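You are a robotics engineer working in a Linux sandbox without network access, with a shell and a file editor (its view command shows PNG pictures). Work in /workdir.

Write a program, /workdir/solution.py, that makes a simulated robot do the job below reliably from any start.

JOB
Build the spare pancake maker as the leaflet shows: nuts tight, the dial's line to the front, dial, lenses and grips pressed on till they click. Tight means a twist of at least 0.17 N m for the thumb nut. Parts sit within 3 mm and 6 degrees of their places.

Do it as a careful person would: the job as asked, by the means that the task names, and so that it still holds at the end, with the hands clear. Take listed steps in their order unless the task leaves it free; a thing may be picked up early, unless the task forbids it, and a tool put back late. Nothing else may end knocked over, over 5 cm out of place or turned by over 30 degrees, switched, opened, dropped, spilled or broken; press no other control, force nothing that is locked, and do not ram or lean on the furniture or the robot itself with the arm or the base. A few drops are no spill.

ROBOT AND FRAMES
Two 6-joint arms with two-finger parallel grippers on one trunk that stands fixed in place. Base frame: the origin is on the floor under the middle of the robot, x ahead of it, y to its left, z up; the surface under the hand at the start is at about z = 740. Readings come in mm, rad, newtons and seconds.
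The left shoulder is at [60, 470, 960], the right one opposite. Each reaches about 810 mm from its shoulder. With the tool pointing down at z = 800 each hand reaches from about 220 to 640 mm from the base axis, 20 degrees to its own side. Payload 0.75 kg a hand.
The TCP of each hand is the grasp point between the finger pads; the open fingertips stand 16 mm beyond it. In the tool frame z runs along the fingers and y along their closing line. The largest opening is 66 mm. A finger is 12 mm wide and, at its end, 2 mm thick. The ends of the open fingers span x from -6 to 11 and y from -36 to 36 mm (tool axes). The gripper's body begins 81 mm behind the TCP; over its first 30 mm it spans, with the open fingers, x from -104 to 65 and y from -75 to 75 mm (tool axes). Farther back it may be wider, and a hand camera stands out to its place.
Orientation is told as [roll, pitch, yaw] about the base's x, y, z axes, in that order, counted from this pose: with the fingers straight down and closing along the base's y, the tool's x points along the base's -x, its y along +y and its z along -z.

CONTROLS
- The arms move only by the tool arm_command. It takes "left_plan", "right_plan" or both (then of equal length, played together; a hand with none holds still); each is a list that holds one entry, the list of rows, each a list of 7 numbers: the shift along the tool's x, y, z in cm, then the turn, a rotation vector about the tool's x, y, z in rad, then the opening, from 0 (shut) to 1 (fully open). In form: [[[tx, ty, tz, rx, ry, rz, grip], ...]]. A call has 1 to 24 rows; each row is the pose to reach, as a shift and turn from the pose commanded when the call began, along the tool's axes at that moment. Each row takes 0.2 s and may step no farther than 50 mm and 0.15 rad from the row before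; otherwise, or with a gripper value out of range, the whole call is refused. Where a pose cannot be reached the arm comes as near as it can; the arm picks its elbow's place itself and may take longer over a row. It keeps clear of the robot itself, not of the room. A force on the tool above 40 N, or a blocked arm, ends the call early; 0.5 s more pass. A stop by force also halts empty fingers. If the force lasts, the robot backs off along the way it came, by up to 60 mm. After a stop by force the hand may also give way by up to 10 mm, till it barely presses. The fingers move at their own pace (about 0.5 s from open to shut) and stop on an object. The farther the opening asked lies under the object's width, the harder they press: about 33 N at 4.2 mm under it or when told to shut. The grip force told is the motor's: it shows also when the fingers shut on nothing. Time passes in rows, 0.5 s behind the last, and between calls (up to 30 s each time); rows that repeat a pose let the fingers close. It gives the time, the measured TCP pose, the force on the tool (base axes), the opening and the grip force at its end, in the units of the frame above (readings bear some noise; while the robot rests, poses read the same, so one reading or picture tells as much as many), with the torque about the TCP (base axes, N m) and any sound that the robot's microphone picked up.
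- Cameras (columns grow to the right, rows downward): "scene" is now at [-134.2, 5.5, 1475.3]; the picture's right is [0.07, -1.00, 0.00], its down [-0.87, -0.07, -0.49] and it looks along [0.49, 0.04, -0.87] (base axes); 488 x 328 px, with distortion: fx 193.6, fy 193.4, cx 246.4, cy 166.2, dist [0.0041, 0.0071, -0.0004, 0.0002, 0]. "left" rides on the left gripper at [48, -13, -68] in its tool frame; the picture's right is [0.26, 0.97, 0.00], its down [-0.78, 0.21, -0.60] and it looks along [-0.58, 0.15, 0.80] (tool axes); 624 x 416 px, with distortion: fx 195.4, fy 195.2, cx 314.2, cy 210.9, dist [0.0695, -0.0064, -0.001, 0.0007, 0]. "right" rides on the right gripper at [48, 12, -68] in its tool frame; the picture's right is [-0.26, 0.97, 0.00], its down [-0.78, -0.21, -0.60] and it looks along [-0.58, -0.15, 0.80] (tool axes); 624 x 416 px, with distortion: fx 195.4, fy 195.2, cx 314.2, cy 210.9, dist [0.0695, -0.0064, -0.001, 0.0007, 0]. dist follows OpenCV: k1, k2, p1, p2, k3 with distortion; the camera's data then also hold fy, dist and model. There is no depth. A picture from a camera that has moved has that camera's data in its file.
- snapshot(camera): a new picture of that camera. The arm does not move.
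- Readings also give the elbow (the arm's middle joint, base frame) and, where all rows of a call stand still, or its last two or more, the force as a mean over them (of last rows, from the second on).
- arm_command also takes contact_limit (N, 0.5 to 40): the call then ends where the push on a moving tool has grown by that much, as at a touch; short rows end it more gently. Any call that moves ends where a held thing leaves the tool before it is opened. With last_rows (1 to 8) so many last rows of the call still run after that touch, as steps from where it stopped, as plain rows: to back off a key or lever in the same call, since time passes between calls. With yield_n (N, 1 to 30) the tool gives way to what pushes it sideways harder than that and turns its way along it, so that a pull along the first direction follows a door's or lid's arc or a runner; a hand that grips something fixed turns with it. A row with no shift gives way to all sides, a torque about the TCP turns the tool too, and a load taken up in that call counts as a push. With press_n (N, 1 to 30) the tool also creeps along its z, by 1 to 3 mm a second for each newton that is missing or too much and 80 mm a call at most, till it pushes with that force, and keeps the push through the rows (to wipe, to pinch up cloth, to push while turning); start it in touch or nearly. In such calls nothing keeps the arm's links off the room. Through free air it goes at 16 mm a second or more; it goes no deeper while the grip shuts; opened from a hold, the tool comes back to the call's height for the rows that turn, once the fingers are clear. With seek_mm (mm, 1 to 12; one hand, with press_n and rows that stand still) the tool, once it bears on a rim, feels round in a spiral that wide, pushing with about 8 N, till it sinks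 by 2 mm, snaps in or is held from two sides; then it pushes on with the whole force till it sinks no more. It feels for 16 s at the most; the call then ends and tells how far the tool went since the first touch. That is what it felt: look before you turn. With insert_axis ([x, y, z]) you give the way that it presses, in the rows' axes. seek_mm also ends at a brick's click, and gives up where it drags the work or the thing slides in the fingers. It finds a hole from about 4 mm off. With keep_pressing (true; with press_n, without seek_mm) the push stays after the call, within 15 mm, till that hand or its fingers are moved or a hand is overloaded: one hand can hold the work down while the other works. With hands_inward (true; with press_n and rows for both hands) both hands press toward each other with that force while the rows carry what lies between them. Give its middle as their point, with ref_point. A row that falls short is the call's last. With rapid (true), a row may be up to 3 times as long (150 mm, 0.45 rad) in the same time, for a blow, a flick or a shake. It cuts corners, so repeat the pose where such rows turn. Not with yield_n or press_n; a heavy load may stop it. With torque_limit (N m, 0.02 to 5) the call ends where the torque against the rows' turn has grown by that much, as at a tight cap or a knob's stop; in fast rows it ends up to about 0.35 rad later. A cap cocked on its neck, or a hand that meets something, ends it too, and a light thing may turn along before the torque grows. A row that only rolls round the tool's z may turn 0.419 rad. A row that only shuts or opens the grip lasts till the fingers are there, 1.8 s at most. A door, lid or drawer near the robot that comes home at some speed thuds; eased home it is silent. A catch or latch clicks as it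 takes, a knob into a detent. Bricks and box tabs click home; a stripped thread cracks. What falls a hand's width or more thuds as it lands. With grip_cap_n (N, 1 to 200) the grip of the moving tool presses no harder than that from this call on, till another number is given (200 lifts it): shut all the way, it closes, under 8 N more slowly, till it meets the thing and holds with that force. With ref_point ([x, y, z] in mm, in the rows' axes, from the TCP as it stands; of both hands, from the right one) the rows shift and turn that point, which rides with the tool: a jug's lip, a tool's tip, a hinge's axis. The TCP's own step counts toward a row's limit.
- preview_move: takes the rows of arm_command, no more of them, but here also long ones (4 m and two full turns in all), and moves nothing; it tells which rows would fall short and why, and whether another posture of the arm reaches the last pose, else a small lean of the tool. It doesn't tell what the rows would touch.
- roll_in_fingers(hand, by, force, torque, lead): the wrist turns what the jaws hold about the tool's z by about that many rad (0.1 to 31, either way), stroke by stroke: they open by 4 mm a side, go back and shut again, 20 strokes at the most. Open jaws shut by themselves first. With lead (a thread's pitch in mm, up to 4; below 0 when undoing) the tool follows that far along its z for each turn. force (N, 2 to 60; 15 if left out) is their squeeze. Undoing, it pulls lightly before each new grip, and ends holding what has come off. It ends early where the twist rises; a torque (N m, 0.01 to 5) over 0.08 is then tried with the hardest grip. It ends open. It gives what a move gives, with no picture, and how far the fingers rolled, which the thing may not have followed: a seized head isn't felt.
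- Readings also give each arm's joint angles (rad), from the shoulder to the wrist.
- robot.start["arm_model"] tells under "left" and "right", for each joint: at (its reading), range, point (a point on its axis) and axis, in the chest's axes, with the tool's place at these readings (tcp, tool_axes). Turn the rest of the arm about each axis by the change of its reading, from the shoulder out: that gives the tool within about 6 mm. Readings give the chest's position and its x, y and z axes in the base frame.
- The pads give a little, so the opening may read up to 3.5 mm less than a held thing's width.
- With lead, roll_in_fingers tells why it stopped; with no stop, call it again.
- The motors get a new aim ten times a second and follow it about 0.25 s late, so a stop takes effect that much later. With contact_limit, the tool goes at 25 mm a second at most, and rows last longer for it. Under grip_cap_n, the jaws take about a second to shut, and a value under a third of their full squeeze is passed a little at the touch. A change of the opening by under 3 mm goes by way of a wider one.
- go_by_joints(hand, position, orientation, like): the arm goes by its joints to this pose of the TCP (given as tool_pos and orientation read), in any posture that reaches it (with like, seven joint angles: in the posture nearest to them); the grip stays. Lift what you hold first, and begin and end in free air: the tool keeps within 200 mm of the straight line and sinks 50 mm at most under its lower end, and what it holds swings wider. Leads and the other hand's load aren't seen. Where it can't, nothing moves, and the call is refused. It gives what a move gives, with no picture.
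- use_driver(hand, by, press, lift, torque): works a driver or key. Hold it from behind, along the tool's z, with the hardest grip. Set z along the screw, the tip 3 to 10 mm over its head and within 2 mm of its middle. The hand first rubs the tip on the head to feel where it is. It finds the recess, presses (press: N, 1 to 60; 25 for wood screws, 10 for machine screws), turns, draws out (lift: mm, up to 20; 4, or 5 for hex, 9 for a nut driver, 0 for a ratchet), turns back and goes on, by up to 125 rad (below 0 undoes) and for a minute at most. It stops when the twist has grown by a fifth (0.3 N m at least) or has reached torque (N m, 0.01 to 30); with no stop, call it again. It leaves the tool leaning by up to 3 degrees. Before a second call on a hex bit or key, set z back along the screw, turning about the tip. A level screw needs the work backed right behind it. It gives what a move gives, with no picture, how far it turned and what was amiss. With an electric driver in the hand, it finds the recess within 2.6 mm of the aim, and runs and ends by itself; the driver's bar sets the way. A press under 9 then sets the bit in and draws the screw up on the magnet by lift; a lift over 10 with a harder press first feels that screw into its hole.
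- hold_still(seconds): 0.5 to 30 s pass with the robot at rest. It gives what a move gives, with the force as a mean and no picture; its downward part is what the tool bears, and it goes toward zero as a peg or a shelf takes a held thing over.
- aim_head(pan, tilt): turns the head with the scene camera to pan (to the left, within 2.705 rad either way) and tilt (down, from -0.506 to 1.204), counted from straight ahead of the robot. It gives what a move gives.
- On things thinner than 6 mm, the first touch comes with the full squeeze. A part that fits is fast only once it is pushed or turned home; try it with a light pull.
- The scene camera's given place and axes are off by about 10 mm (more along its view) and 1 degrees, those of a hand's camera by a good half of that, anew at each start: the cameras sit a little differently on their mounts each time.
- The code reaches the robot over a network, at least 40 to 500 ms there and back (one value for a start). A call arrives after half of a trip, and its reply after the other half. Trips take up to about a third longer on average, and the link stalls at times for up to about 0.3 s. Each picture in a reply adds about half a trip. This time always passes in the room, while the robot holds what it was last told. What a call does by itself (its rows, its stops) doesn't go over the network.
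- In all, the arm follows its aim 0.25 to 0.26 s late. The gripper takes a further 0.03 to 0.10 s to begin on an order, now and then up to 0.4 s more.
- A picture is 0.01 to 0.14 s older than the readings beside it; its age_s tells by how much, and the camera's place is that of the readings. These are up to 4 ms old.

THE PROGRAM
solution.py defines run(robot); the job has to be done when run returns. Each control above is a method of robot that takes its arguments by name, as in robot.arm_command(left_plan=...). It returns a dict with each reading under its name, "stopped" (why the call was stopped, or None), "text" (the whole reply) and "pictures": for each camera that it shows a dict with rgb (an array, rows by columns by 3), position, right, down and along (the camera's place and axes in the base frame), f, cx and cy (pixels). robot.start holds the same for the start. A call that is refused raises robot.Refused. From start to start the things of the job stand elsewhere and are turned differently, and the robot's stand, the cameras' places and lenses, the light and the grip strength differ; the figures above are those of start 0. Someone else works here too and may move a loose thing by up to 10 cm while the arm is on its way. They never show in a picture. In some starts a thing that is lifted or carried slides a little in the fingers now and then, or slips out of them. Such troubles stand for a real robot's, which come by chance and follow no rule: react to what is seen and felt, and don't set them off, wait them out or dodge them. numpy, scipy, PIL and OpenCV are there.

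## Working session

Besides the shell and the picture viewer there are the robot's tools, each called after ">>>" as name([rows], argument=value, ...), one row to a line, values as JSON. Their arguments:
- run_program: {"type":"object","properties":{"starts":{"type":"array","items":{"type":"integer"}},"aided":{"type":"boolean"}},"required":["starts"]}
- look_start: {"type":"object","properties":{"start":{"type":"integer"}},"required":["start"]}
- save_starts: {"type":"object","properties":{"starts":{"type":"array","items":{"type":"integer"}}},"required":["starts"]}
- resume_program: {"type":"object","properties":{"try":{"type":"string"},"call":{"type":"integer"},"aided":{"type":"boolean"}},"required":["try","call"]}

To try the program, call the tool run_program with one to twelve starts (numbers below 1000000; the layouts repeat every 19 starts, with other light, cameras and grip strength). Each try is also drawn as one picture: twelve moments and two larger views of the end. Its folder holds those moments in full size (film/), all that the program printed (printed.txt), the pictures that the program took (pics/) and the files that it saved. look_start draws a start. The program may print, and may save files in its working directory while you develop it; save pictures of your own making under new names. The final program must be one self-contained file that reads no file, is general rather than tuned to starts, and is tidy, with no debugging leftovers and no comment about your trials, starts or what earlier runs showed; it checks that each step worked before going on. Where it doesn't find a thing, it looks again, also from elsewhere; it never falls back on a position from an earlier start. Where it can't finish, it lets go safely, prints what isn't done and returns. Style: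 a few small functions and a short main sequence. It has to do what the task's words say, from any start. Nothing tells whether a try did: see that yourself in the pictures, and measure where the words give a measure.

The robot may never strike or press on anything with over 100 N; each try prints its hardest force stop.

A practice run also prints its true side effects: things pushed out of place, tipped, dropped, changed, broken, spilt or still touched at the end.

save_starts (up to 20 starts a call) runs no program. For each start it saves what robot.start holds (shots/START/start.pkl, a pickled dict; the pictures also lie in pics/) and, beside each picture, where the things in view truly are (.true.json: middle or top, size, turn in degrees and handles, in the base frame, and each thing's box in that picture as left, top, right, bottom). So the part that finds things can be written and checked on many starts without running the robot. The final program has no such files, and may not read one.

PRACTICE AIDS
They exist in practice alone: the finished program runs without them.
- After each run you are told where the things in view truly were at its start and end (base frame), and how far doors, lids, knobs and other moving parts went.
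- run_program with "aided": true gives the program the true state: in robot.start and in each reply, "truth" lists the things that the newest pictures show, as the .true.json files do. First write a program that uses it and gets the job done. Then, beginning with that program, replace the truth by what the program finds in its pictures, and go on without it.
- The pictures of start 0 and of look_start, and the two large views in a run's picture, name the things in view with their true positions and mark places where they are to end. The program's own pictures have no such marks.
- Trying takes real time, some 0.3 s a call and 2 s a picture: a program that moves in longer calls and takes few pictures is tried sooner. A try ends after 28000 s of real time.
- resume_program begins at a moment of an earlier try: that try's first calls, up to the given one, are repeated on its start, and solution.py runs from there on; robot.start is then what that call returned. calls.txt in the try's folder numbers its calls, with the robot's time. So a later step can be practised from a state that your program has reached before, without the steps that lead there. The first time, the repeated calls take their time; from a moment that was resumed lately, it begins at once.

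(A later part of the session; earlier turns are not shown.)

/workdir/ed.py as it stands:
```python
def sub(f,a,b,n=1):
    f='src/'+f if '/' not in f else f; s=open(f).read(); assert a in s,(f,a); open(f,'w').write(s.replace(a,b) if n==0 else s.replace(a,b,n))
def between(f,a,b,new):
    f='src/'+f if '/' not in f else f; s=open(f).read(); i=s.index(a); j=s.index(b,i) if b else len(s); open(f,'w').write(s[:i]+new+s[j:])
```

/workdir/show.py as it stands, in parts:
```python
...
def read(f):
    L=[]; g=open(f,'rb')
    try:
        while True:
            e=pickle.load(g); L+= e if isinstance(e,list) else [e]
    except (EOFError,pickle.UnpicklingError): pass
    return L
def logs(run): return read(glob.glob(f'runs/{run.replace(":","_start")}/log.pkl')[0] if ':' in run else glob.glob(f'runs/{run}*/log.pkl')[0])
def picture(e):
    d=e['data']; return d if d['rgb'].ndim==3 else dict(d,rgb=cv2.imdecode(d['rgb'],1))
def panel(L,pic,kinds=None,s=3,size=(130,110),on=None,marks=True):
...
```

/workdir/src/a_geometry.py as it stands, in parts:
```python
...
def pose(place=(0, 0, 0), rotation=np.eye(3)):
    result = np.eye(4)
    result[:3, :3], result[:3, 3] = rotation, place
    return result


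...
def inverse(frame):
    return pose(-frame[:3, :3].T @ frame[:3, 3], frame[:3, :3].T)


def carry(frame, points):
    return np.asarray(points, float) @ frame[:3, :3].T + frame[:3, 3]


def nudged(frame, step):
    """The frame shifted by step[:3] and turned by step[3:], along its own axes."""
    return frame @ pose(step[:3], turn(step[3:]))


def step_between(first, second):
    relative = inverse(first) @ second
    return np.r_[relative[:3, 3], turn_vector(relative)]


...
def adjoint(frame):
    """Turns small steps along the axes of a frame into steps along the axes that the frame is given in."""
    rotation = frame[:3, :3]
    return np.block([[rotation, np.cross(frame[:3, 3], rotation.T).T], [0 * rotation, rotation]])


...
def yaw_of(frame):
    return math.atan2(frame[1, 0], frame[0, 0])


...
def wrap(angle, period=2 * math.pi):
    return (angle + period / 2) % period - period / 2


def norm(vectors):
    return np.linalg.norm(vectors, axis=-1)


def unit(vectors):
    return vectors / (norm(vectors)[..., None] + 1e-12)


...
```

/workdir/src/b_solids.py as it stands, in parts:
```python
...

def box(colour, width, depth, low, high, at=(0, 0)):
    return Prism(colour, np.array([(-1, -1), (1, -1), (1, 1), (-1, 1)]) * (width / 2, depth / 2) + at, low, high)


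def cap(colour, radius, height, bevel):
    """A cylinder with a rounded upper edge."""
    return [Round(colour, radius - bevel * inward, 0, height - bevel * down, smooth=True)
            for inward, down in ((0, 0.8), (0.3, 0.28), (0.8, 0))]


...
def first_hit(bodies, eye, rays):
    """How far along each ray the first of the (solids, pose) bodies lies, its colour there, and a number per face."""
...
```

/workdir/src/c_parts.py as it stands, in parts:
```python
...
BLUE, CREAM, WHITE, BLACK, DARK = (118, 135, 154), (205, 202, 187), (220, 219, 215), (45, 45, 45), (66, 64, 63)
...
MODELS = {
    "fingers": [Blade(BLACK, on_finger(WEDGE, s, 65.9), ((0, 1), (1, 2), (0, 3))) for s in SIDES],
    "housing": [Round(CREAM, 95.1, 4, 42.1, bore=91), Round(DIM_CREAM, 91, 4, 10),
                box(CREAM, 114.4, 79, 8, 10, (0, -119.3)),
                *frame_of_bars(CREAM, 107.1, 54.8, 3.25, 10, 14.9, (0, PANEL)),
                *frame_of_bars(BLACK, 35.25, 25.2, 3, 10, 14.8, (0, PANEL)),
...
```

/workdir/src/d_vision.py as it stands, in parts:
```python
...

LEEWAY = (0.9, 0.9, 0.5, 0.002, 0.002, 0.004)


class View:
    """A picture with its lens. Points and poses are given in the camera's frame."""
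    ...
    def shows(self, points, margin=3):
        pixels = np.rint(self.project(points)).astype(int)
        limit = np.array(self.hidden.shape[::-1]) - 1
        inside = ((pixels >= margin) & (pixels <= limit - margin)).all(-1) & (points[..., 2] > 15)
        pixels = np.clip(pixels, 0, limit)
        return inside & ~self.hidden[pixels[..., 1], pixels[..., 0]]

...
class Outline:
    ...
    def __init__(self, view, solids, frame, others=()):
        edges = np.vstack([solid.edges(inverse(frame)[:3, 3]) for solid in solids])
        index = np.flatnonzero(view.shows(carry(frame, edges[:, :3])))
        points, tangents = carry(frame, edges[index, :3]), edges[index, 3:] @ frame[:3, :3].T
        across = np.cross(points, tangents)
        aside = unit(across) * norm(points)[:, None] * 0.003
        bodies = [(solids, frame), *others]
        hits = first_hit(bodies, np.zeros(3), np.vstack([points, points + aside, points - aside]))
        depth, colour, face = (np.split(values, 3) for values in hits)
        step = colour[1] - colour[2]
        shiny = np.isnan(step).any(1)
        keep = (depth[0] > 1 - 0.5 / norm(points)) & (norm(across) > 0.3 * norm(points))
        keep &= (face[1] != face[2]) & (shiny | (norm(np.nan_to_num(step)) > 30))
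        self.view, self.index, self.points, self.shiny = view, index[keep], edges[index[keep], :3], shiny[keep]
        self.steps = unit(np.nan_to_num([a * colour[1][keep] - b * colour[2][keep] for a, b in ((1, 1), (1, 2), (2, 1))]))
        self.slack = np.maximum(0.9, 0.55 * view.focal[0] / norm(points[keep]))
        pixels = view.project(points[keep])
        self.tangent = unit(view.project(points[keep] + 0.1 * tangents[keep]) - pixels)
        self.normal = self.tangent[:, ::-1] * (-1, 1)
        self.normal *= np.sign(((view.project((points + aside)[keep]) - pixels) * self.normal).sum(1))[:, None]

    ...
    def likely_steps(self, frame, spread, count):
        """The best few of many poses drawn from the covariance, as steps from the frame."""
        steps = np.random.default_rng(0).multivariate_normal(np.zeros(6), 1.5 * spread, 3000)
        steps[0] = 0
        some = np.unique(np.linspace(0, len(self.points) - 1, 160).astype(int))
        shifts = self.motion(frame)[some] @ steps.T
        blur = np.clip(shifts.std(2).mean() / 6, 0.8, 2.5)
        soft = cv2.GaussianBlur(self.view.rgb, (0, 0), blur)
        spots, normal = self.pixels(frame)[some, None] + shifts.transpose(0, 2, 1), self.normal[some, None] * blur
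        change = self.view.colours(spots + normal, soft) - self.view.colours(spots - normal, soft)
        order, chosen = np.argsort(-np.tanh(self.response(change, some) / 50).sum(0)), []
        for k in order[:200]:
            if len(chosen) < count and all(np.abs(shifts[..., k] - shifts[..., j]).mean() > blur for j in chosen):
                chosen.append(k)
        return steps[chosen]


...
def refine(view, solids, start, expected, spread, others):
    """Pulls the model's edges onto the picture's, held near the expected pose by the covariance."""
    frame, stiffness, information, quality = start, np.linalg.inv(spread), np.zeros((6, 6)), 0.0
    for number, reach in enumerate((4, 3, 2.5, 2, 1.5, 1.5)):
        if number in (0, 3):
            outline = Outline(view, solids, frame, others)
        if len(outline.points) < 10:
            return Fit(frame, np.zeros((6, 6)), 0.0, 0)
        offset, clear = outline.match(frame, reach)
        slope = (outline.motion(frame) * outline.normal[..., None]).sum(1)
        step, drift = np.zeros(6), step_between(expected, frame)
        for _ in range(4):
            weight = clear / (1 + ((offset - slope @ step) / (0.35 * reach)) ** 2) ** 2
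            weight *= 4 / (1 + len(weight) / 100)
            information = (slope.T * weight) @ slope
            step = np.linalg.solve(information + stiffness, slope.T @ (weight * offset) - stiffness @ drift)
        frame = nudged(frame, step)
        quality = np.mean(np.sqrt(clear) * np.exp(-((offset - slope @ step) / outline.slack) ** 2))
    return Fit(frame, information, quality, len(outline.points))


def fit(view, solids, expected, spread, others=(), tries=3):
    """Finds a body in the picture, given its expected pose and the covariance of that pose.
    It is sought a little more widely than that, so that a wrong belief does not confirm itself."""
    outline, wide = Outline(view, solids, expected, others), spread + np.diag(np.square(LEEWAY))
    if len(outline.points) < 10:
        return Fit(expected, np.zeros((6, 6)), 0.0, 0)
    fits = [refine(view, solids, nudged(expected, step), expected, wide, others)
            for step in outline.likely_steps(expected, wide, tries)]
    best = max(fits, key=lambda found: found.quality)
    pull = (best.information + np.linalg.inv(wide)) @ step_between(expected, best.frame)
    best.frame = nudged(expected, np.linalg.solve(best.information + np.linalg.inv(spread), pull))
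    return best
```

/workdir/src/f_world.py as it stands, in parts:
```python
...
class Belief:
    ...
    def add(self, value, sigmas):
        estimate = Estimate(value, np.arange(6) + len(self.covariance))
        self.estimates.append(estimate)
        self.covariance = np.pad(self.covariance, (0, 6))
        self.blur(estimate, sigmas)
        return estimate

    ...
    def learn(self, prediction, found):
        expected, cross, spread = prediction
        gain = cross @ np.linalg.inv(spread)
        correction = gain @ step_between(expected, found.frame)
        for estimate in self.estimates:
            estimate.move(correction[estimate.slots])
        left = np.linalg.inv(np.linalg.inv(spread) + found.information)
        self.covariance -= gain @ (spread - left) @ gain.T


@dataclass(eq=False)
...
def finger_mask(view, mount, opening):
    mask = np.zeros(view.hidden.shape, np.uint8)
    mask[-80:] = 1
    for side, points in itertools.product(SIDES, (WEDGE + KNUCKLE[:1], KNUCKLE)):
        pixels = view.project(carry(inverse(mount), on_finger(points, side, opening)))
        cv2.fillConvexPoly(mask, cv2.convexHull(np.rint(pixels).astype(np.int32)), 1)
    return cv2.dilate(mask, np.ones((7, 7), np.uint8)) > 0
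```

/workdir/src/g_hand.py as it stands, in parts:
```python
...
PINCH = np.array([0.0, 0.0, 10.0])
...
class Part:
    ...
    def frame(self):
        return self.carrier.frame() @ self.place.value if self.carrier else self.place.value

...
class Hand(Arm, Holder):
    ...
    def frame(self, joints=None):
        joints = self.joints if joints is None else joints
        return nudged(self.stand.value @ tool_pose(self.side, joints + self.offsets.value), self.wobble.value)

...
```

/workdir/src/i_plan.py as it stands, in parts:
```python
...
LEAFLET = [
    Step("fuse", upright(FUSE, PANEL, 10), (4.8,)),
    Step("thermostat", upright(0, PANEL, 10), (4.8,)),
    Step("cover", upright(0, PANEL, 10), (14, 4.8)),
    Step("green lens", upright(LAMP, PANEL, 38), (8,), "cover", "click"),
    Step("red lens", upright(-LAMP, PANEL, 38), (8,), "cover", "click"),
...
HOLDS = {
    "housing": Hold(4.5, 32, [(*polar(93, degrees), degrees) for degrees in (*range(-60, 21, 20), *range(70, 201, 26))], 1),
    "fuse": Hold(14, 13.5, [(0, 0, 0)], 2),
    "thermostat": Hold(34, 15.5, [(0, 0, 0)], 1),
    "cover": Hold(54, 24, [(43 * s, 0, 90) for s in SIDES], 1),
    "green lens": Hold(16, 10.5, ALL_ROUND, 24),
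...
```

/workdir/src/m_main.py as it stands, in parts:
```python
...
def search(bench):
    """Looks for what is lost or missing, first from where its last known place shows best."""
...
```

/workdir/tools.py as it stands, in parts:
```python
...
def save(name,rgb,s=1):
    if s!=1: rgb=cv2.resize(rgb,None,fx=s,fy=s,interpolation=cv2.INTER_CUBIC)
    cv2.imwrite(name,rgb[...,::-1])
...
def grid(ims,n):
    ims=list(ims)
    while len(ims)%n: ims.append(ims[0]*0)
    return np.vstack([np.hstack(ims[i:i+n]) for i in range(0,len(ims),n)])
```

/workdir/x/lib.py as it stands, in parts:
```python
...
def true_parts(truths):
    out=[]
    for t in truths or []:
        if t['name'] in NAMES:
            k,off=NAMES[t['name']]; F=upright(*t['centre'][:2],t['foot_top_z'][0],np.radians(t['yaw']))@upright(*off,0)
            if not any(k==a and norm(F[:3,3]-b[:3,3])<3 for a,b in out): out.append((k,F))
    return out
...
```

View /workdir/v/a.png

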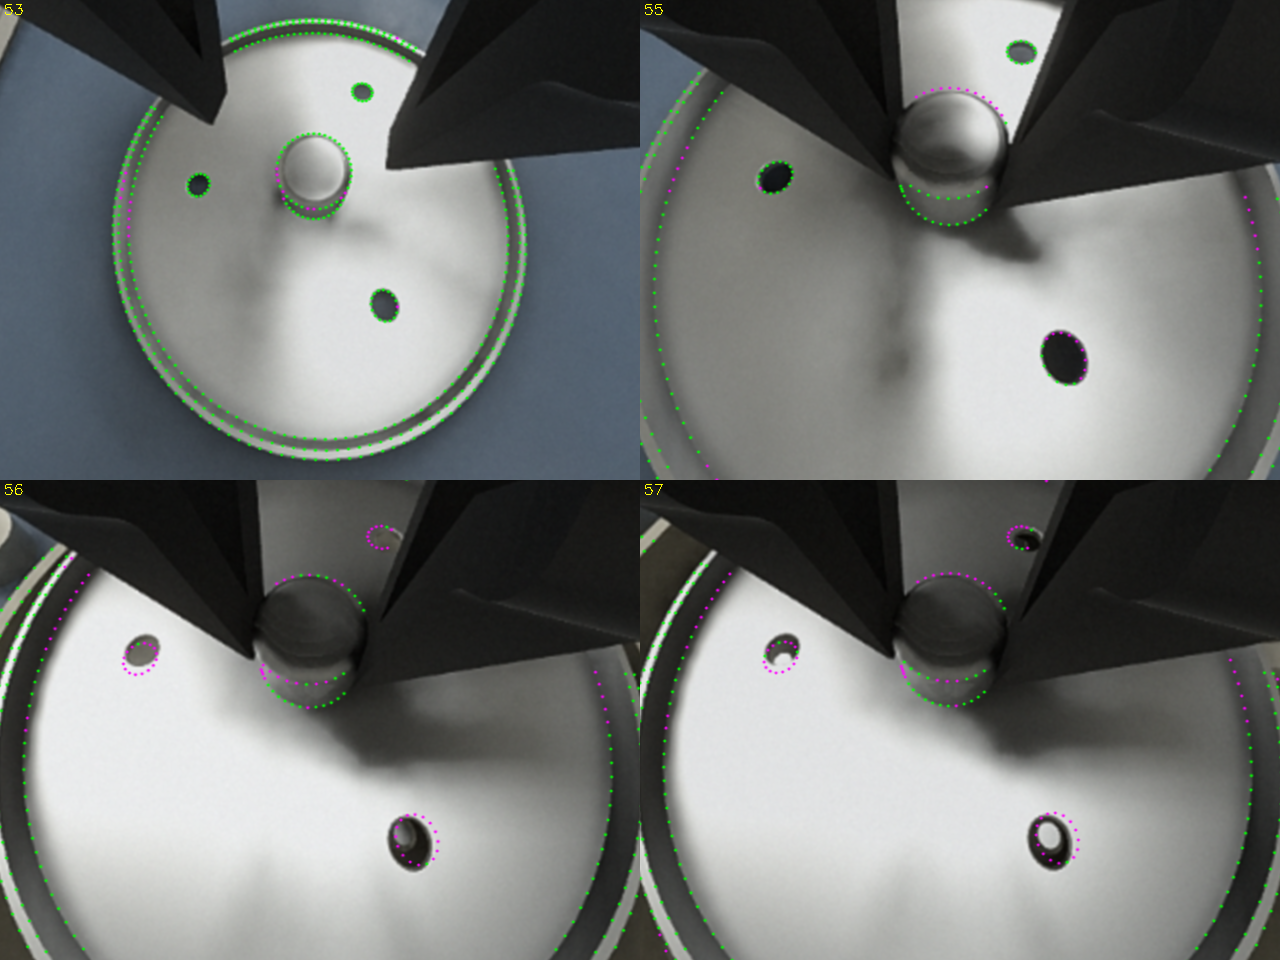

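```bash
cd /workdir && cat > fin.py <<'E'
import re,sys,glob,collections,numpy as np
exec(''.join(open(f).read() for f in sorted(glob.glob('/workdir/src/[a-i]_*.py'))))
R=collections.defaultdict(list)
for f in sorted(glob.glob(f'runs/{sys.argv[1]}_start*/trace.txt')):
    taps=0
    for l in open(f):
        if '== ' in l: taps=0
        taps+='TAP' in l
        m=re.search(r'FINAL (.*?) \[(.*?)\] \[(.*?)\] truth \(\(\[(.*?)\]\), (-?\d+), (\d+)',l)
        if m and m[1][:5]!='screw':
            p=np.array([float(x) for x in m[4].split(',')]); s=min((s for s in LEAFLET if s.kind==m[1]),key=lambda s:norm(s.seat[:2,3]-p[:2]))
            d=p-s.seat[:3,3]; sy=HOLDS[m[1]].symmetry; a=0 if sy>3 else wrap(int(m[5]),360/sy)
            R[m[1]].append(f"{norm(d[:2]):.1f}"+(f"z{d[2]:+.0f}" if abs(d[2])>.8 else '')+(f"a{a:+.0f}" if a else '')+(f"t{m[6]}" if int(m[6])>0 else '')+(f"({taps})" if taps>len(s.gates)*2 else ''))
for k,v in R.items(): print(k,*v)
E
python fin.py 024; grep -h "FINAL dial" runs/024_start*/trace.txt | cut -c1-130
```

```text
fuse 0.5 1.1 0.8 1.3a-1 1.1a+1(3) 2.2 0.9 0.3a-1 1.1 0.5
thermostat 0.5 1.8 0.8 0.8 1.0 2.2 1.4a+1 0.1 0.5 0.7a+1(16)
cover 0.4a+1 0.3 1.0a+1 1.3 0.7 1.2 0.6 1.1 1.0 0.4
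green lens 0.7 0.8 1.3 1.8 1.7 0.9 1.0 0.4 0.9
red lens 0.5 0.9 0.8 2.3 1.7 1.5 1.9 1.3
dial 0.4a-1 0.7a-1 1.7a+1 2.0a-1 1.2 1.1a-4 0.7a+1 1.3(5)
shield 0.7 0.1 1.0 0.7 0.7 1.6 0.6 1.1
insulator 0.3 0.2 0.6 1.1 0.3(4) 0.7(4) 0.9 0.6 1.3 1.1 0.5 0.7 1.2 0.3 1.3 0.5 0.4 1.2 1.2 1.1 0.6 0.9(3) 0.1 0.4
element 0.8 0.9 0.6a+1 2.0 1.9a-1 3.1a-1 2.1a+21
plate 1.6 0.6 1.2 0.7 0.7 1.6(3)
nut 1.3 0.4 1.7(3) 1.2 0.4 1.6 0.7 0.7(4) 0.4 0.8
grip 0.5(9) 1.8 0.3 0.8 1.7(4) 1.7(3) 0.7 0.1 0.9(6)
[204 p55 464s] FINAL dial [-0.3 0.7 -0.9] [ 0.9 -0.5 -0.3] truth (([ 0.4, -126. , 39. ]), -1, 0) wall 781 cpu 87
[195 p52 438s] FINAL dial [ 0.6 0.4 -2.6] [-1.5 -0.2 -0.8] truth (([ 0.7, -126.1, 39. ]), -1, 0) wall 715 cpu 48
[216 p55 496s] FINAL dial [ 0.4 0.9 -3. ] [-2.2 -0.5 0.5] truth (([ 1.7, -125.9, 39. ]), 1, 0) wall 787 cpu 47
[385 p98 714s] FINAL dial [ 0.2 -1.8 -2.8] [ 1.4 0.8 -0.6] truth (([ 1.9, -126.5, 39. ]), -1, 0) wall 1136 cpu 65
[189 p49 357s] FINAL dial [-1.2 -0.1 -2.6] [-1.6 0.5 0.5] truth (([ -0.7, -127. , 39. ]), 0, 0) wall 607 cpu 42
[339 p90 664s] FINAL dial [ 0.5 -0.2 -2.9] [ 3.2 0.7 -1.1] truth (([ 1. , -126.5, 39. ]), -4, 0) wall 1053 cpu 73
[183 p50 384s] FINAL dial [ 0.3 0.6 -2.9] [-1.7 -0.5 0.1] truth (([ 0.7, -126.1, 39. ]), 1, 0) wall 640 cpu 48
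[370 p92 752s] FINAL dial [ 0.2 0.9 -2.6] [-0.6 -0.2 0.2] truth (([ 0.3, -127.3, 39. ]), 0, 0) wall 1216 cpu 62
```

```bash
cd /workdir && awk '/step 1 thermo/{c=1} /step 2 cover/{c=0} c' runs/024_start54/trace.txt | grep -E "==|TAP| at |in hand|see hous" | cut -c1-130 | head -24;  awk '/step 14 grip/{c=1} /step 15 grip/{c=0} c' runs/024_start39/trace.txt | grep -E "==|TAP| at |in hand|see (hous|plate)" | cut -c1-130 | head -18
```

```text
[54 p18 140s] == fit_part ('thermostat', 'left', 4.8, ([523.6, 444.2, 739.8]), '->', ([ 0., -126., 10.]), 'lean', 7)
[64 p21 162s] in hand [-0.1 -0.3 -1.3 -0.2 -0.2 -0.4] 32.9
[67 p22 170s] see housing ok q=0.64 n=593 chi=7 [-0. -5.7 -0.4] [ 0.1 -0.1 -0. ]
[67 p22 170s] at [ -0.3 -125.2 39.1] 0.2 2.3 truth (([ 1.5, -125.5, 36. ]), 1, 1)
[70 p23 174s] see housing ok q=0.67 n=605 chi=1 [-0.2 -1.1 -0.1] [-0. -0. 0.]
[70 p23 174s] at [ 0.7 -125.8 17.1] 0.1 0.3 truth (([ 2.4, -126.6, 14. ]), 0, 2)
[71 p23 178s] TAP [-0.3 -0.8 0.9]
[72 p23 180s] TAP [-0.6 -0.2 1.7]
[74 p24 182s] see housing ok q=0.67 n=598 chi=2 [ 0.2 -0. -0.5] [ 0. -0. 0.1]
[74 p24 182s] at [ -0.4 -125.7 17.5] -0.3 0.3 truth (([ 1.4, -127.5, 15. ]), 0, 1)
[75 p24 185s] TAP [-0.9 -0.6 1.8]
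[76 p24 187s] TAP [-1.2 -0.4 1.6]
[80 p25 192s] see housing ok q=0.67 n=598 chi=2 [0.7 0. 0.3] [ 0. -0.1 -0. ]
[80 p25 192s] at [ -1. -126.5 16.6] 0.1 0.0 truth (([ 0.5, -127.5, 14. ]), 1, 1)
[83 p25 198s] TAP [-1.7 -2. 1.8]
[84 p25 200s] TAP [-1.9 -1.2 2.3]
[87 p26 204s] see housing ok q=0.66 n=597 chi=1 [-0.2 -0.5 -0.1] [ 0. 0. -0.1]
[87 p26 204s] at [ 0.1 -126. 16.9] 0.0 0.3 truth (([ 1.5, -127.5, 14. ]), 1, 1)
[90 p26 210s] TAP [-0.9 1.5 -2.4]
[91 p26 212s] TAP [-0.4 -0.8 2.3]
[94 p27 216s] see housing ok q=0.66 n=592 chi=0 [-0.1 -0.1 0.2] [ 0. -0. 0.]
[94 p27 216s] at [ 0.7 -125.3 18.1] -0.1 0.9 truth (([ 2.5, -126.6, 16. ]), 1, 1)
[95 p27 219s] TAP [-0.9 -2.7 1.1]
[96 p27 221s] TAP [-0.9 -1.7 2.4]
[1088 p207 2115s] == fit_part ('grip', 'left', 3.0, ([441.7, 3.5, 740. ]), '->', ([-113.4, 0. , 47. ]), 'lean', 14)
[1101 p210 2139s] in hand [ 0.5 -0.3 -0.4 0.3 0.5 -0.3] 24.5
[1105 p211 2152s] see housing ok q=0.62 n=129 chi=8 [-1.1 4.9 -0.9] [ 0.3 0.2 -0.4]
[1105 p211 2152s] see plate NO q=0.73 n=168 chi=30 [-0.4 -1.4 1.7] [ 0.7 -0.1 0.2]
[1105 p211 2152s] at [-115.6 -1.4 98.4] -120.2 0.5 truth (([-114.4, 0.9, 98. ]), -100, 1)
[1109 p212 2157s] see housing ok q=0.61 n=101 chi=3 [ 0.3 0.3 -0.4] [ 0.1 -0. -0.3]
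[1109 p212 2157s] see plate NO q=0.80 n=170 chi=43 [-0.8 -1.6 2.1] [0.9 0. 0.4]
[1109 p212 2157s] at [-114.8 -0.4 75.7] -119.9 0.2 truth (([-112.8, 2.5, 75. ]), -100, 1)
[1111 p212 2162s] TAP [ 0.8 -0.5 -0.1]
[1112 p212 2164s] TAP [ 0.3 -0. -0.4]
[1114 p213 2165s] see housing ok q=0.58 n=104 chi=0 [ 0.1 -0. -0.1] [-0. -0.1 -0.1]
[1114 p213 2165s] see plate NO q=0.76 n=172 chi=47 [-1. -1.5 2.3] [ 0.9 -0.1 0.5]
[1114 p213 2165s] at [-114. 0.5 76.1] -119.9 0.5 truth (([-112.6, 3.5, 75. ]), -100, 1)
[1116 p213 2170s] TAP [ 0.1 -0.2 -0.5]
[1117 p213 2171s] TAP [-0.1 0. -0.3]
[1120 p214 2174s] see housing ok q=0.63 n=104 chi=1 [ 0. -0. -0.2] [ 0. -0. -0.1]
[1120 p214 2174s] see plate NO q=0.71 n=173 chi=47 [-1.1 -1.6 2. ] [ 0.7 -0.3 0.5]
[1120 p214 2174s] at [-113.8 -0.9 76.6] -120.2 0.6 truth (([-111.9, 2.2, 76. ]), -100, 1)
```

```bash
cd /workdir && export OMP_NUM_THREADS=1 && grep -E "p(19|2[0-3]) .*see thermo" runs/024_start54/trace.txt | cut -c1-120; SZ=150,120 S=2.8 N=3 python show.py 024:54 20 21 22 23 -22 -23
```

```text
[57 p19 150s] see thermostat ok q=0.70 n=158 chi=2 [-1.8 -2.9 -0.3] [ 0. -0. -0.2]
[59 p20 153s] see thermostat ok q=0.74 n=196 chi=0 [-0.3 -0.2 -0.1] [ 0. 0. -0.1]
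[64 p21 162s] see thermostat ok q=0.69 n=141 chi=2 [-0. 0.6 -0.5] [ 0.5 -0.4 -0.2]
[67 p22 170s] see thermostat ok q=0.68 n=143 chi=11 [-0.4 0.6 -0.4] [-1.9 -0.3 0.6]
[70 p23 174s] see thermostat ok q=0.57 n=139 chi=0 [ 0.1 -0.2 0. ] [-0.1 -0. -0. ]
```

View /workdir/v/a.png

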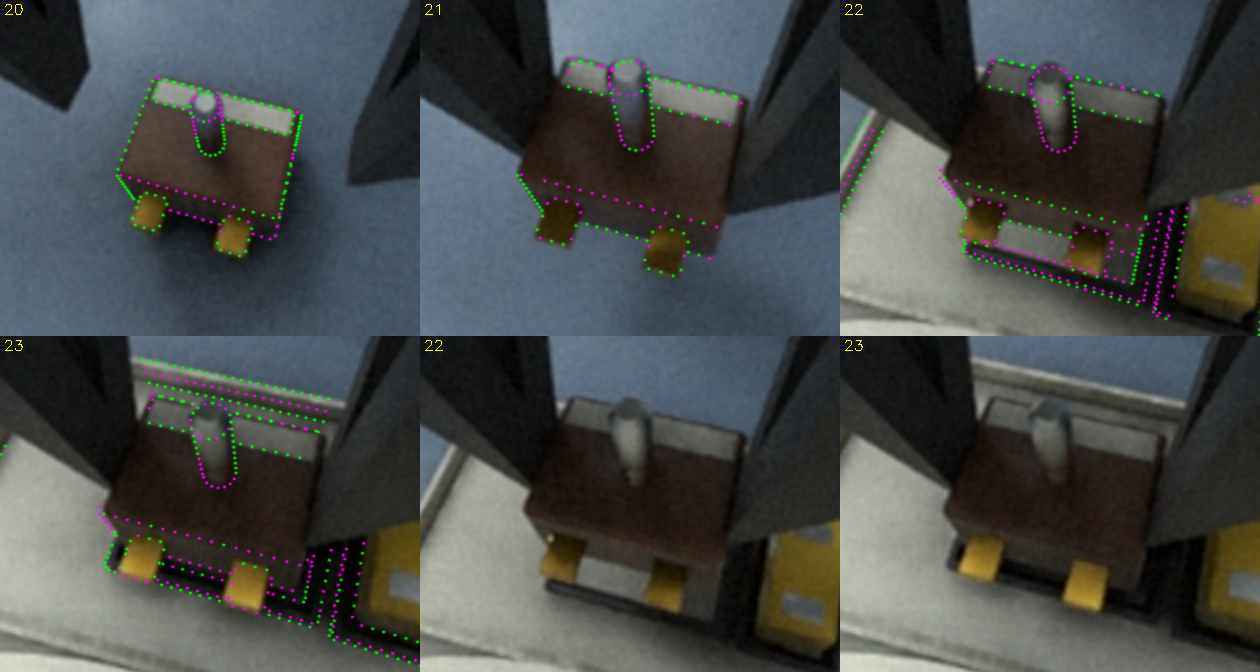

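```bash
cd /workdir && cat > t49.py <<'E'
from show import *
import sys
exec(open('x/lib.py').read().split('class Spy')[0])
for s in sys.argv[2:]:
    L=logs(f'{sys.argv[1]}:{s}'); P={e['pic']:e for e in L if e['tag']=='pic'}; last=None; out=[]
    for e in L:
        if e['tag']!='see': continue
        if not e['held'] or e['on']!='Hand':
            if last and e['kind']==last[0]: last=None
            continue
        T=[F for k,F in true_parts(P[e['pic']]['truth']) if k==e['kind']]
        if not T: continue
        tool=e['cam']@inverse(e['mount']); F=min(T,key=lambda F:norm(F[:3,3]-tool[:3,3])); d=F[:3,3]-tool[:3,3]; a=math.degrees(wrap(yaw_of(F)-yaw_of(tool)))
        cur=(e['kind'],e['pic'],inverse(tool)[:3,:3]@d,a)
        if last and last[0]==cur[0] and last[1]==cur[1]-1 and (abs((cur[2]-last[2])[2])>2.6 or abs(wrap(cur[3]-last[3],360))>2.2): out.append(f"{cur[0][:5]}@{cur[1]} {np.round(cur[2]-last[2]).astype(int)} {wrap(cur[3]-last[3],360):.0f}")
        last=cur
    print(s,*out[:8],sep=' | ')
E
OMP_NUM_THREADS=1 python t49.py 024 39 41 42 43 46 47 49 52 53 54
```

```text
39 | cover@35 [0 1 4] 1 | cover@36 [ 2  0 -3] -0 | shiel@77 [-2 -6  2] -4 | insul@104 [ 4 -3  2] 9 | insul@111 [ 3 -3  4] -0 | grip@141 [204 451  -2] 50 | grip@211 [9 0 3] -1 | grip@222 [ 193 -584   88] 148
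41 | shiel@56 [-11   6   1] -4 | insul@106 [-11  -5  -1] 10 | nut@139 [-9 -8  4] 3 | grip@185 [ 2 -1  1] -15
42
43 | grip@84 [ 6 -4 -4] -1
46 | grip@192 [ 4 -4  3] 0
47 | cover@30 [-2 -1 -6] 0 | green@35 [-22   1  -3] 0 | grip@162 [ -9 -15  -4] -0 | grip@164 [0 0 0] -4 | grip@169 [ 534 -139  206] -179 | grip@170 [ 12  -6 -29] -1
49 | nut@21 [-1  0 -1] -7 | dial@26 [-4  2 -1] -9 | nut@154 [-1 -5  0] 5 | nut@167 [ 1  5 -1] 12 | nut@206 [ 1  0 -6] -0 | nut@214 [ 1  0 -6] -0 | nut@216 [-6  5  4] 5
52 | grip@21 [-92  90  -4] -3 | cover@63 [ -3   0 -10] 0 | green@70 [-2 -1  3] 1 | red l@117 [1 1 3] 4
53 | grip@102 [12 -3  5] 1 | grip@174 [208  50  96] 83 | grip@175 [  7   2 -19] -0
54 | therm@22 [-2  8  4] 1 | shiel@96 [36 -4  5] 0 | insul@114 [14 16  4] -0 | insul@120 [ 15 -17   4] -0 | insul@125 [24  7  7] -0 | eleme@131 [ -4 -20   9] 1 | eleme@132 [-1  1 -3] 0
```

```bash
cd /workdir && cat > t50.py <<'E'
from show import *
import sys,collections
R=collections.defaultdict(list)
for f in sorted(glob.glob(f'runs/{sys.argv[1]}_start*/log.pkl')):
    L=read(f); best={}
    for e in L:
        if e['tag']=='see' and e['pic']>12: k=(e['pic'],e['kind'],e['on']); best[k]=max(best.get(k,0),e['q'])
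    for (p,k,on),q in best.items(): R[k,on].append((round(q,2),f.split('start')[1].split('/')[0]+':'+str(p)))
for k in sorted(R):
    v=sorted(R[k]); print(k,len(v),'med',v[len(v)//2][0],' '.join(f'{q}@{w}' for q,w in v[:4] if q<0.62))
E
OMP_NUM_THREADS=1 python t50.py 024
```

```text
('cover', 'Hand') 42 med 0.78 
('cover', 'NoneType') 33 med 0.82 0.12@41:25
('cover', 'Part') 87 med 0.8 0.43@39:42 0.47@42:58 0.5@42:45 0.52@39:43
('dial', 'Hand') 28 med 0.76 0.56@46:95 0.57@54:89 0.59@49:86 0.61@54:90
('dial', 'NoneType') 28 med 0.62 0.52@47:44 0.52@49:84 0.53@49:23 0.54@46:93
('dial', 'Part') 12 med 0.63 0.52@47:49 0.54@54:92 0.58@46:98 0.58@53:50
('element', 'Hand') 27 med 0.74 0.48@43:114 0.48@43:121 0.5@43:120 0.58@43:119
('element', 'NoneType') 24 med 0.69 0.6@43:118 0.61@43:112
('element', 'Part') 7 med 0.73 0.59@47:102
('fuse', 'Hand') 35 med 0.8 0.59@42:17 0.61@43:16 0.61@43:17 0.61@47:16
('fuse', 'NoneType') 28 med 0.85 
('fuse', 'Part') 10 med 0.8 
('green lens', 'Hand') 70 med 0.9 0@42:39 0@42:52 0@42:58 0@42:59
('green lens', 'NoneType') 64 med 0.8 
('green lens', 'Part') 9 med 0.82 
('grip', 'Hand') 55 med 0.89 0.56@39:222 0.61@41:178
('grip', 'NoneType') 54 med 0.74 0.59@53:166 0.61@41:183
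('grip', 'Part') 11 med 0.78 
('housing', 'NoneType') 695 med 0.73 0@39:188 0@47:146 0@53:152 0@53:153
('insulator', 'Hand') 109 med 0.86 
('insulator', 'NoneType') 96 med 0.92 0.34@39:15 0.35@39:17
('insulator', 'Part') 24 med 0.84 
('nut', 'Hand') 119 med 0.85 0@49:216
('nut', 'NoneType') 95 med 0.69 0.4@49:217 0.51@41:154 0.51@47:123 0.53@47:54
('nut', 'Part') 138 med 0.79 0.61@39:175
('plate', 'NoneType') 62 med 0.73 0.5@46:134 0.54@54:141 0.55@42:20 0.55@54:140
('plate', 'Pair') 46 med 0.69 0.21@53:112 0.55@53:111 0.58@49:144 0.59@39:154
('plate', 'Part') 260 med 0.68 0.17@39:176 0.35@49:159 0.37@47:144 0.47@54:163
('red lens', 'Hand') 53 med 0.98 0@49:75 0@52:103 0@52:110 0@52:117
('red lens', 'NoneType') 55 med 0.83 
('red lens', 'Part') 8 med 0.86 
('shield', 'Hand') 39 med 0.74 
('shield', 'NoneType') 25 med 0.81 0.59@39:17 0.61@54:70
('shield', 'Part') 8 med 0.81 
('thermostat', 'Hand') 43 med 0.75 0.54@54:26 0.54@54:28 0.55@54:29 0.55@54:30
('thermostat', 'NoneType') 36 med 0.74 0.04@42:19 0.07@42:20
('thermostat', 'Part') 40 med 0 0@39:53 0@39:54 0@39:55 0@41:49
```

```bash
cd /workdir && export OMP_NUM_THREADS=1 && cat > pan.py <<'E'
from show import *
# pan.py run:start:pic[:kind] ...
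ims=[]; cache={}
for a in sys.argv[1:]:
    r,s,p,*k=a.split(':'); L=cache.setdefault((r,s),None) or logs(f'{r}:{s}'); cache[r,s]=L
    ims.append(panel(L,abs(int(p)),kinds=k or None,marks=int(p)>0,size=tuple(map(int,os.environ.get('SZ','80,70').split(','))),s=float(os.environ.get('S',4))))
save('v/a.png',grid(ims,int(os.environ.get('N',4))))
E
python pan.py 024:47:44:dial 024:49:84:dial 024:46:95:dial 024:47:49:dial 024:41:154:nut 024:47:123:nut 024:53:166:grip 024:39:15:insulator
```

```text
(no output)
```

View /workdir/v/a.png

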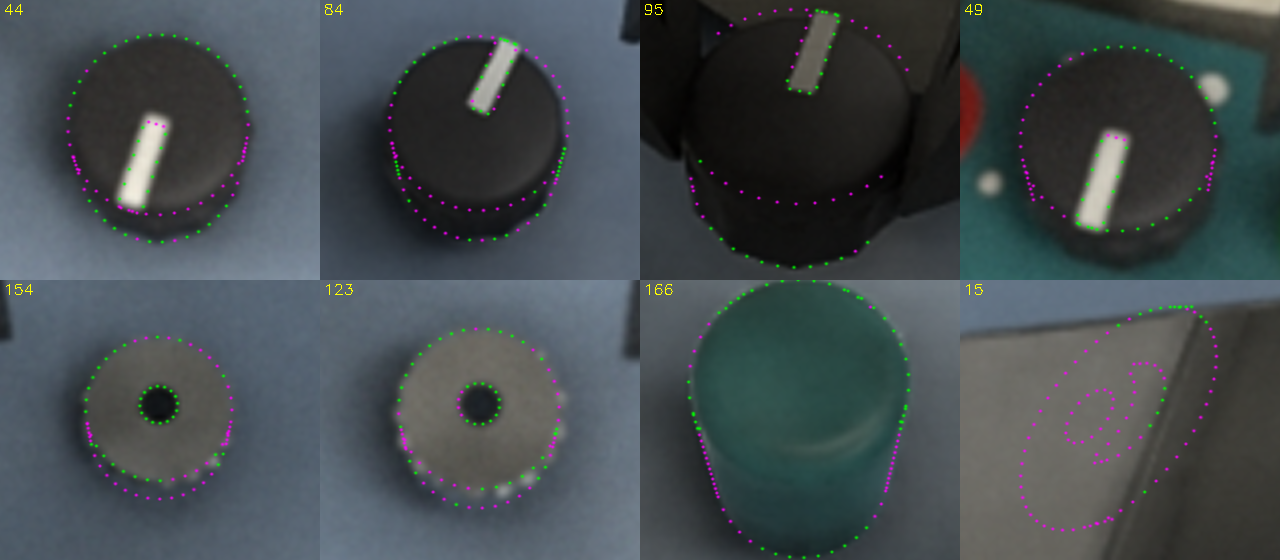

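```bash
cd /workdir && rm -rf src_old9 && cp -r src src_old9 && cat > p2.py <<'E'
from ed import *
# solids of a whole assembly
sub('b_solids.py','''def box(colour''','''class Placed:
    """A solid that stands at a pose."""

    def __init__(self, solid, frame):
        self.solid, self.frame, self.colour, self.smooth = solid, frame, solid.colour, solid.smooth

    def edges(self, eye):
        edges = self.solid.edges(carry(inverse(self.frame), eye))
        return np.c_[carry(self.frame, edges[:, :3]), edges[:, 3:] @ self.frame[:3, :3].T]

    def enter(self, eye, rays):
        return self.solid.enter(carry(inverse(self.frame), eye), rays @ self.frame[:3, :3])


def box(colour''')
between('d_vision.py','''        index = np.flatnonzero(view.shows''','''        self.view, self.index''','''        bodies, points = [(solids, frame), *others], carry(frame, edges[:, :3])
        index = np.flatnonzero(view.shows(points))
        index = index[first_hit(bodies, np.zeros(3), points[index])[0] > 1 - 0.5 / norm(points[index])]
        points, tangents = points[index], edges[index, 3:] @ frame[:3, :3].T
        across = np.cross(points, tangents)
        aside = unit(across) * norm(points)[:, None] * 0.003
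        _, colour, face = (np.split(hits, 2) for hits in first_hit(bodies, np.zeros(3), np.vstack([points + aside, points - aside])))
        step = colour[0] - colour[1]
        shiny = np.isnan(step).any(1)
        keep = (norm(across) > 0.3 * norm(points)) & (face[0] != face[1]) & (shiny | (norm(np.nan_to_num(step)) > 30))
''')
sub('d_vision.py','self.view, self.index, self.points, self.shiny = view, index[keep], edges','self.view, self.points, self.shiny = view, edges')
sub('d_vision.py','a * colour[1][keep] - b * colour[2][keep]','a * colour[0][keep] - b * colour[1][keep]')
sub('d_vision.py','np.random.default_rng(0).multivariate_normal(np.zeros(6), 1.5 * spread, 3000)','np.random.default_rng(0).normal(size=(3000, 6)) @ np.linalg.cholesky(1.5 * spread).T')
sub('d_vision.py','len(outline.points) < 10','len(outline.points) < FEWEST_EDGES',0)
sub('d_vision.py','LEEWAY = (0.9, 0.9, 0.5, 0.002, 0.002, 0.004)','LEEWAY = (0.9, 0.9, 0.5, 0.002, 0.002, 0.004)\nFEWEST_EDGES = 6')
sub('d_vision.py','''    best = max(fits, key=lambda found: found.quality)
''','''    best = max(fits, key=lambda found: found.quality)
    unsure = np.linalg.inv(np.linalg.inv(wide) + best.information / 100)
    fits = [refine(view, solids, nudged(best.frame, step), expected, wide, others)
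            for step in outline.likely_steps(best.frame, unsure, 1)]
    best = max([best, *fits], key=lambda found: found.quality)
''')
sub('f_world.py','''        self.covariance -= gain @ (spread - left) @ gain.T
''','''        self.covariance -= gain @ (spread - left) @ gain.T
        self.covariance = (self.covariance + self.covariance.T) / 2
''')
E
python p2.py && cat > t51.py <<'E'
# held parts: steady against slid
from show import *
import sys
exec(open('x/lib.py').read().split('class Spy')[0])
SL=np.array([0.7,0.15,1.0,0.005,0.025,0.02])
for s in sys.argv[2:]:
    L=logs(f'{sys.argv[1]}:{s}'); P={e['pic']:e for e in L if e['tag']=='pic'}; seen=set(); out=[]; n=0; lastpic=0
    for e in L:
        if e['tag']!='see' or e['on']!='Hand' or e['pic'] in seen: continue
        seen.add(e['pic'])
        v=View(picture(P[e['pic']])); v.hidden=finger_mask(v,e['mount'],e['opening']); O=[(MODELS[k],F) for k,F in e['others']]
        A=adjoint(inverse(e['mount']@e['pred'])@pose(PINCH)); W=A*(2.5*SL)**2@A.T
        a=fit(v,MODELS[e['kind']],e['pred'],e['spread'],O,3); b=fit(v,MODELS[e['kind']],e['pred'],e['spread']+W,O,5); n+=1
        if b.quality>a.quality+0.03 or a.quality>e['q']+0.04:
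            R=(e['mount']@e['pred'])[:3,:3]; d=step_between(e['pred'],b.frame); 
            if e['pic']>lastpic+1: out.append(f"{e['kind'][:5]}@{e['pic']} {e['q']:.2f}>{a.quality:.2f}>{b.quality:.2f} {R@d[:3]} {np.degrees(R@d[3:])}")
            lastpic=e['pic']
    print(s,n,*out,sep='\n  ')
E
export OMP_NUM_THREADS=1; (python t51.py 024 41 49 39 > v/o1.txt &  python t51.py 024 54 47 46 > v/o2.txt; wait); cat v/o1.txt v/o2.txt
```

```text
41
  70
  green@37 0.59>0.59>0.63 [-0.3  0.1  0.7] [-0.  -1.2 -0. ]
  shiel@56 0.69>0.69>0.74 [-0.2  0.1  2.9] [-0.3 -0.7  3.3]
  grip@180 0.78>0.76>0.83 [ 0.1 -0.  -0.2] [ 0.1 -0.2  0.1]
49
  107
  dial@25 0.69>0.69>0.73 [-0.5  0.5 -0.2] [0.5 3.9 1.2]
  red l@75 0.00>0.66>0.75 [ 0.3 -0.  -0.3] [ 0. -0.  0.]
  dial@86 0.59>0.59>0.72 [-1.   0.5  1. ] [0.2 3.4 3.3]
  nut@160 0.85>0.85>0.88 [ 0.8 -0.1 -0.4] [0.1 2.7 0. ]
  nut@163 0.80>0.79>0.92 [ 0.9 -0.  -0.4] [ 0.2  4.  -0.1]
  nut@206 0.40>0.40>0.92 [ 1.   0.1 -6.1] [ 0.  -0.4 -0.1]
  nut@214 0.49>0.49>0.90 [ 1.1  0.1 -5.8] [0.  1.1 0. ]
39
  73
  green@41 0.88>0.82>0.90 [ 0.6  0.1 -0.7] [-0.   0.6 -0.1]
  red l@48 0.76>0.81>0.82 [ 0.  -0.1  0.1] [ 0.1  0.2 -0.1]
  dial@52 0.64>0.64>0.73 [-0.6  0.5  1.4] [ 0.5  5.  -1.1]
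54
  62
  fuse@15 0.80>0.80>0.87 [-0.6  0.2  0.3] [ 0.6  2.5 -1.6]
  therm@23 0.57>0.57>0.61 [-1.   0.6  2.2] [-0.5  0.3  1.1]
  therm@26 0.54>0.53>0.57 [-0.9  0.4  1.8] [-0.1  1.5  0.2]
  therm@30 0.55>0.55>0.58 [-1.5  0.4  1.7] [ 0.3 -0.8  0.2]
  red l@83 0.67>0.67>0.71 [ 0.6  0.  -0.9] [-0.1  1.5 -0. ]
47
  58
  fuse@15 0.80>0.80>0.83 [-0.6  0.3  1.3] [-0.   1.  -1.1]
  cover@29 0.60>0.60>0.70 [-1.8  0.3 -5.1] [-0.5 -5.5 -0.2]
  eleme@99 0.74>0.73>0.77 [-2.7  1.   0.5] [ 0.6 -0.1 -0.8]
  grip@164 0.87>0.87>0.92 [-0.5 -0.4 -0.7] [ 0.3 -3.8  1.7]
46
  66
  fuse@23 0.69>0.69>0.74 [-0.2 -0.  -0.3] [ 0.  -0.9 -0.6]
  therm@32 0.80>0.80>0.85 [ 0.7 -0.1  1.8] [0.2 3.9 0.3]
  red l@89 0.85>0.85>0.99 [-0.8 -0.1 -0.1] [-0.1 -1.2 -0. ]
  dial@95 0.56>0.56>0.59 [-0.   0.4  2.1] [0.1 6.  0.7]
```

```bash
cd /workdir && cat > t52.py <<'E'
from show import *
from scipy.optimize import minimize
import sys
E=[]
for f in sorted(glob.glob('runs/024_start*/log.pkl')):
    L=read(f); P={e['pic']:e for e in L if e['tag']=='pic'}; seen=set()
    for e in L:
        if e['tag']=='see' and e['kind']=='dial' and e['pic']>12 and e['on']=='NoneType' and e['pic'] not in seen and norm(e['frame'][:3,3])<170:
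            seen.add(e['pic']); v=View(picture(P[e['pic']])); v.hidden=finger_mask(v,e['mount'],e['opening']); E.append((v,e))
print(len(E))
def model(p):
    r,h,b,y0,y1,z,w=p
    return cap(BLACK,r,h,b)+[box(WHITE,w,y1-y0,z,z,(0,-(y0+y1)/2))]
def score(p):
    M=model(p); return -np.mean([refine(v,M,e['frame'],e['frame'],np.diag(np.square([1,1,.3,.003,.003,.03])),[]).quality for v,e in E])
p=np.array([13.9,15.8,1.8,1.0,13.8,16.3,3.6]); best=score(p); print(best)
for step in (0.6,0.3,0.15):
    for it in range(2):
        for k in range(7):
            for s in (1,-1):
                q=p.copy(); q[k]+=s*step
                if q[5]<q[1]: continue
                c=score(q)
                if c<best: p,best=q,c; break
    print(step,[round(x,2) for x in p],round(best,3),flush=True)
E
OMP_NUM_THREADS=1 timeout 500 python t52.py
```

```text
20
-0.6654193032497357
0.6 [np.float64(14.5), np.float64(15.2), np.float64(2.4), np.float64(0.4), np.float64(13.8), np.float64(15.7), np.float64(3.6)] -0.748
0.3 [np.float64(14.5), np.float64(14.9), np.float64(2.1), np.float64(0.7), np.float64(13.8), np.float64(16.0), np.float64(3.3)] -0.759
0.15 [np.float64(14.5), np.float64(14.9), np.float64(1.95), np.float64(0.7), np.float64(13.8), np.float64(16.15), np.float64(3.45)] -0.762
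```

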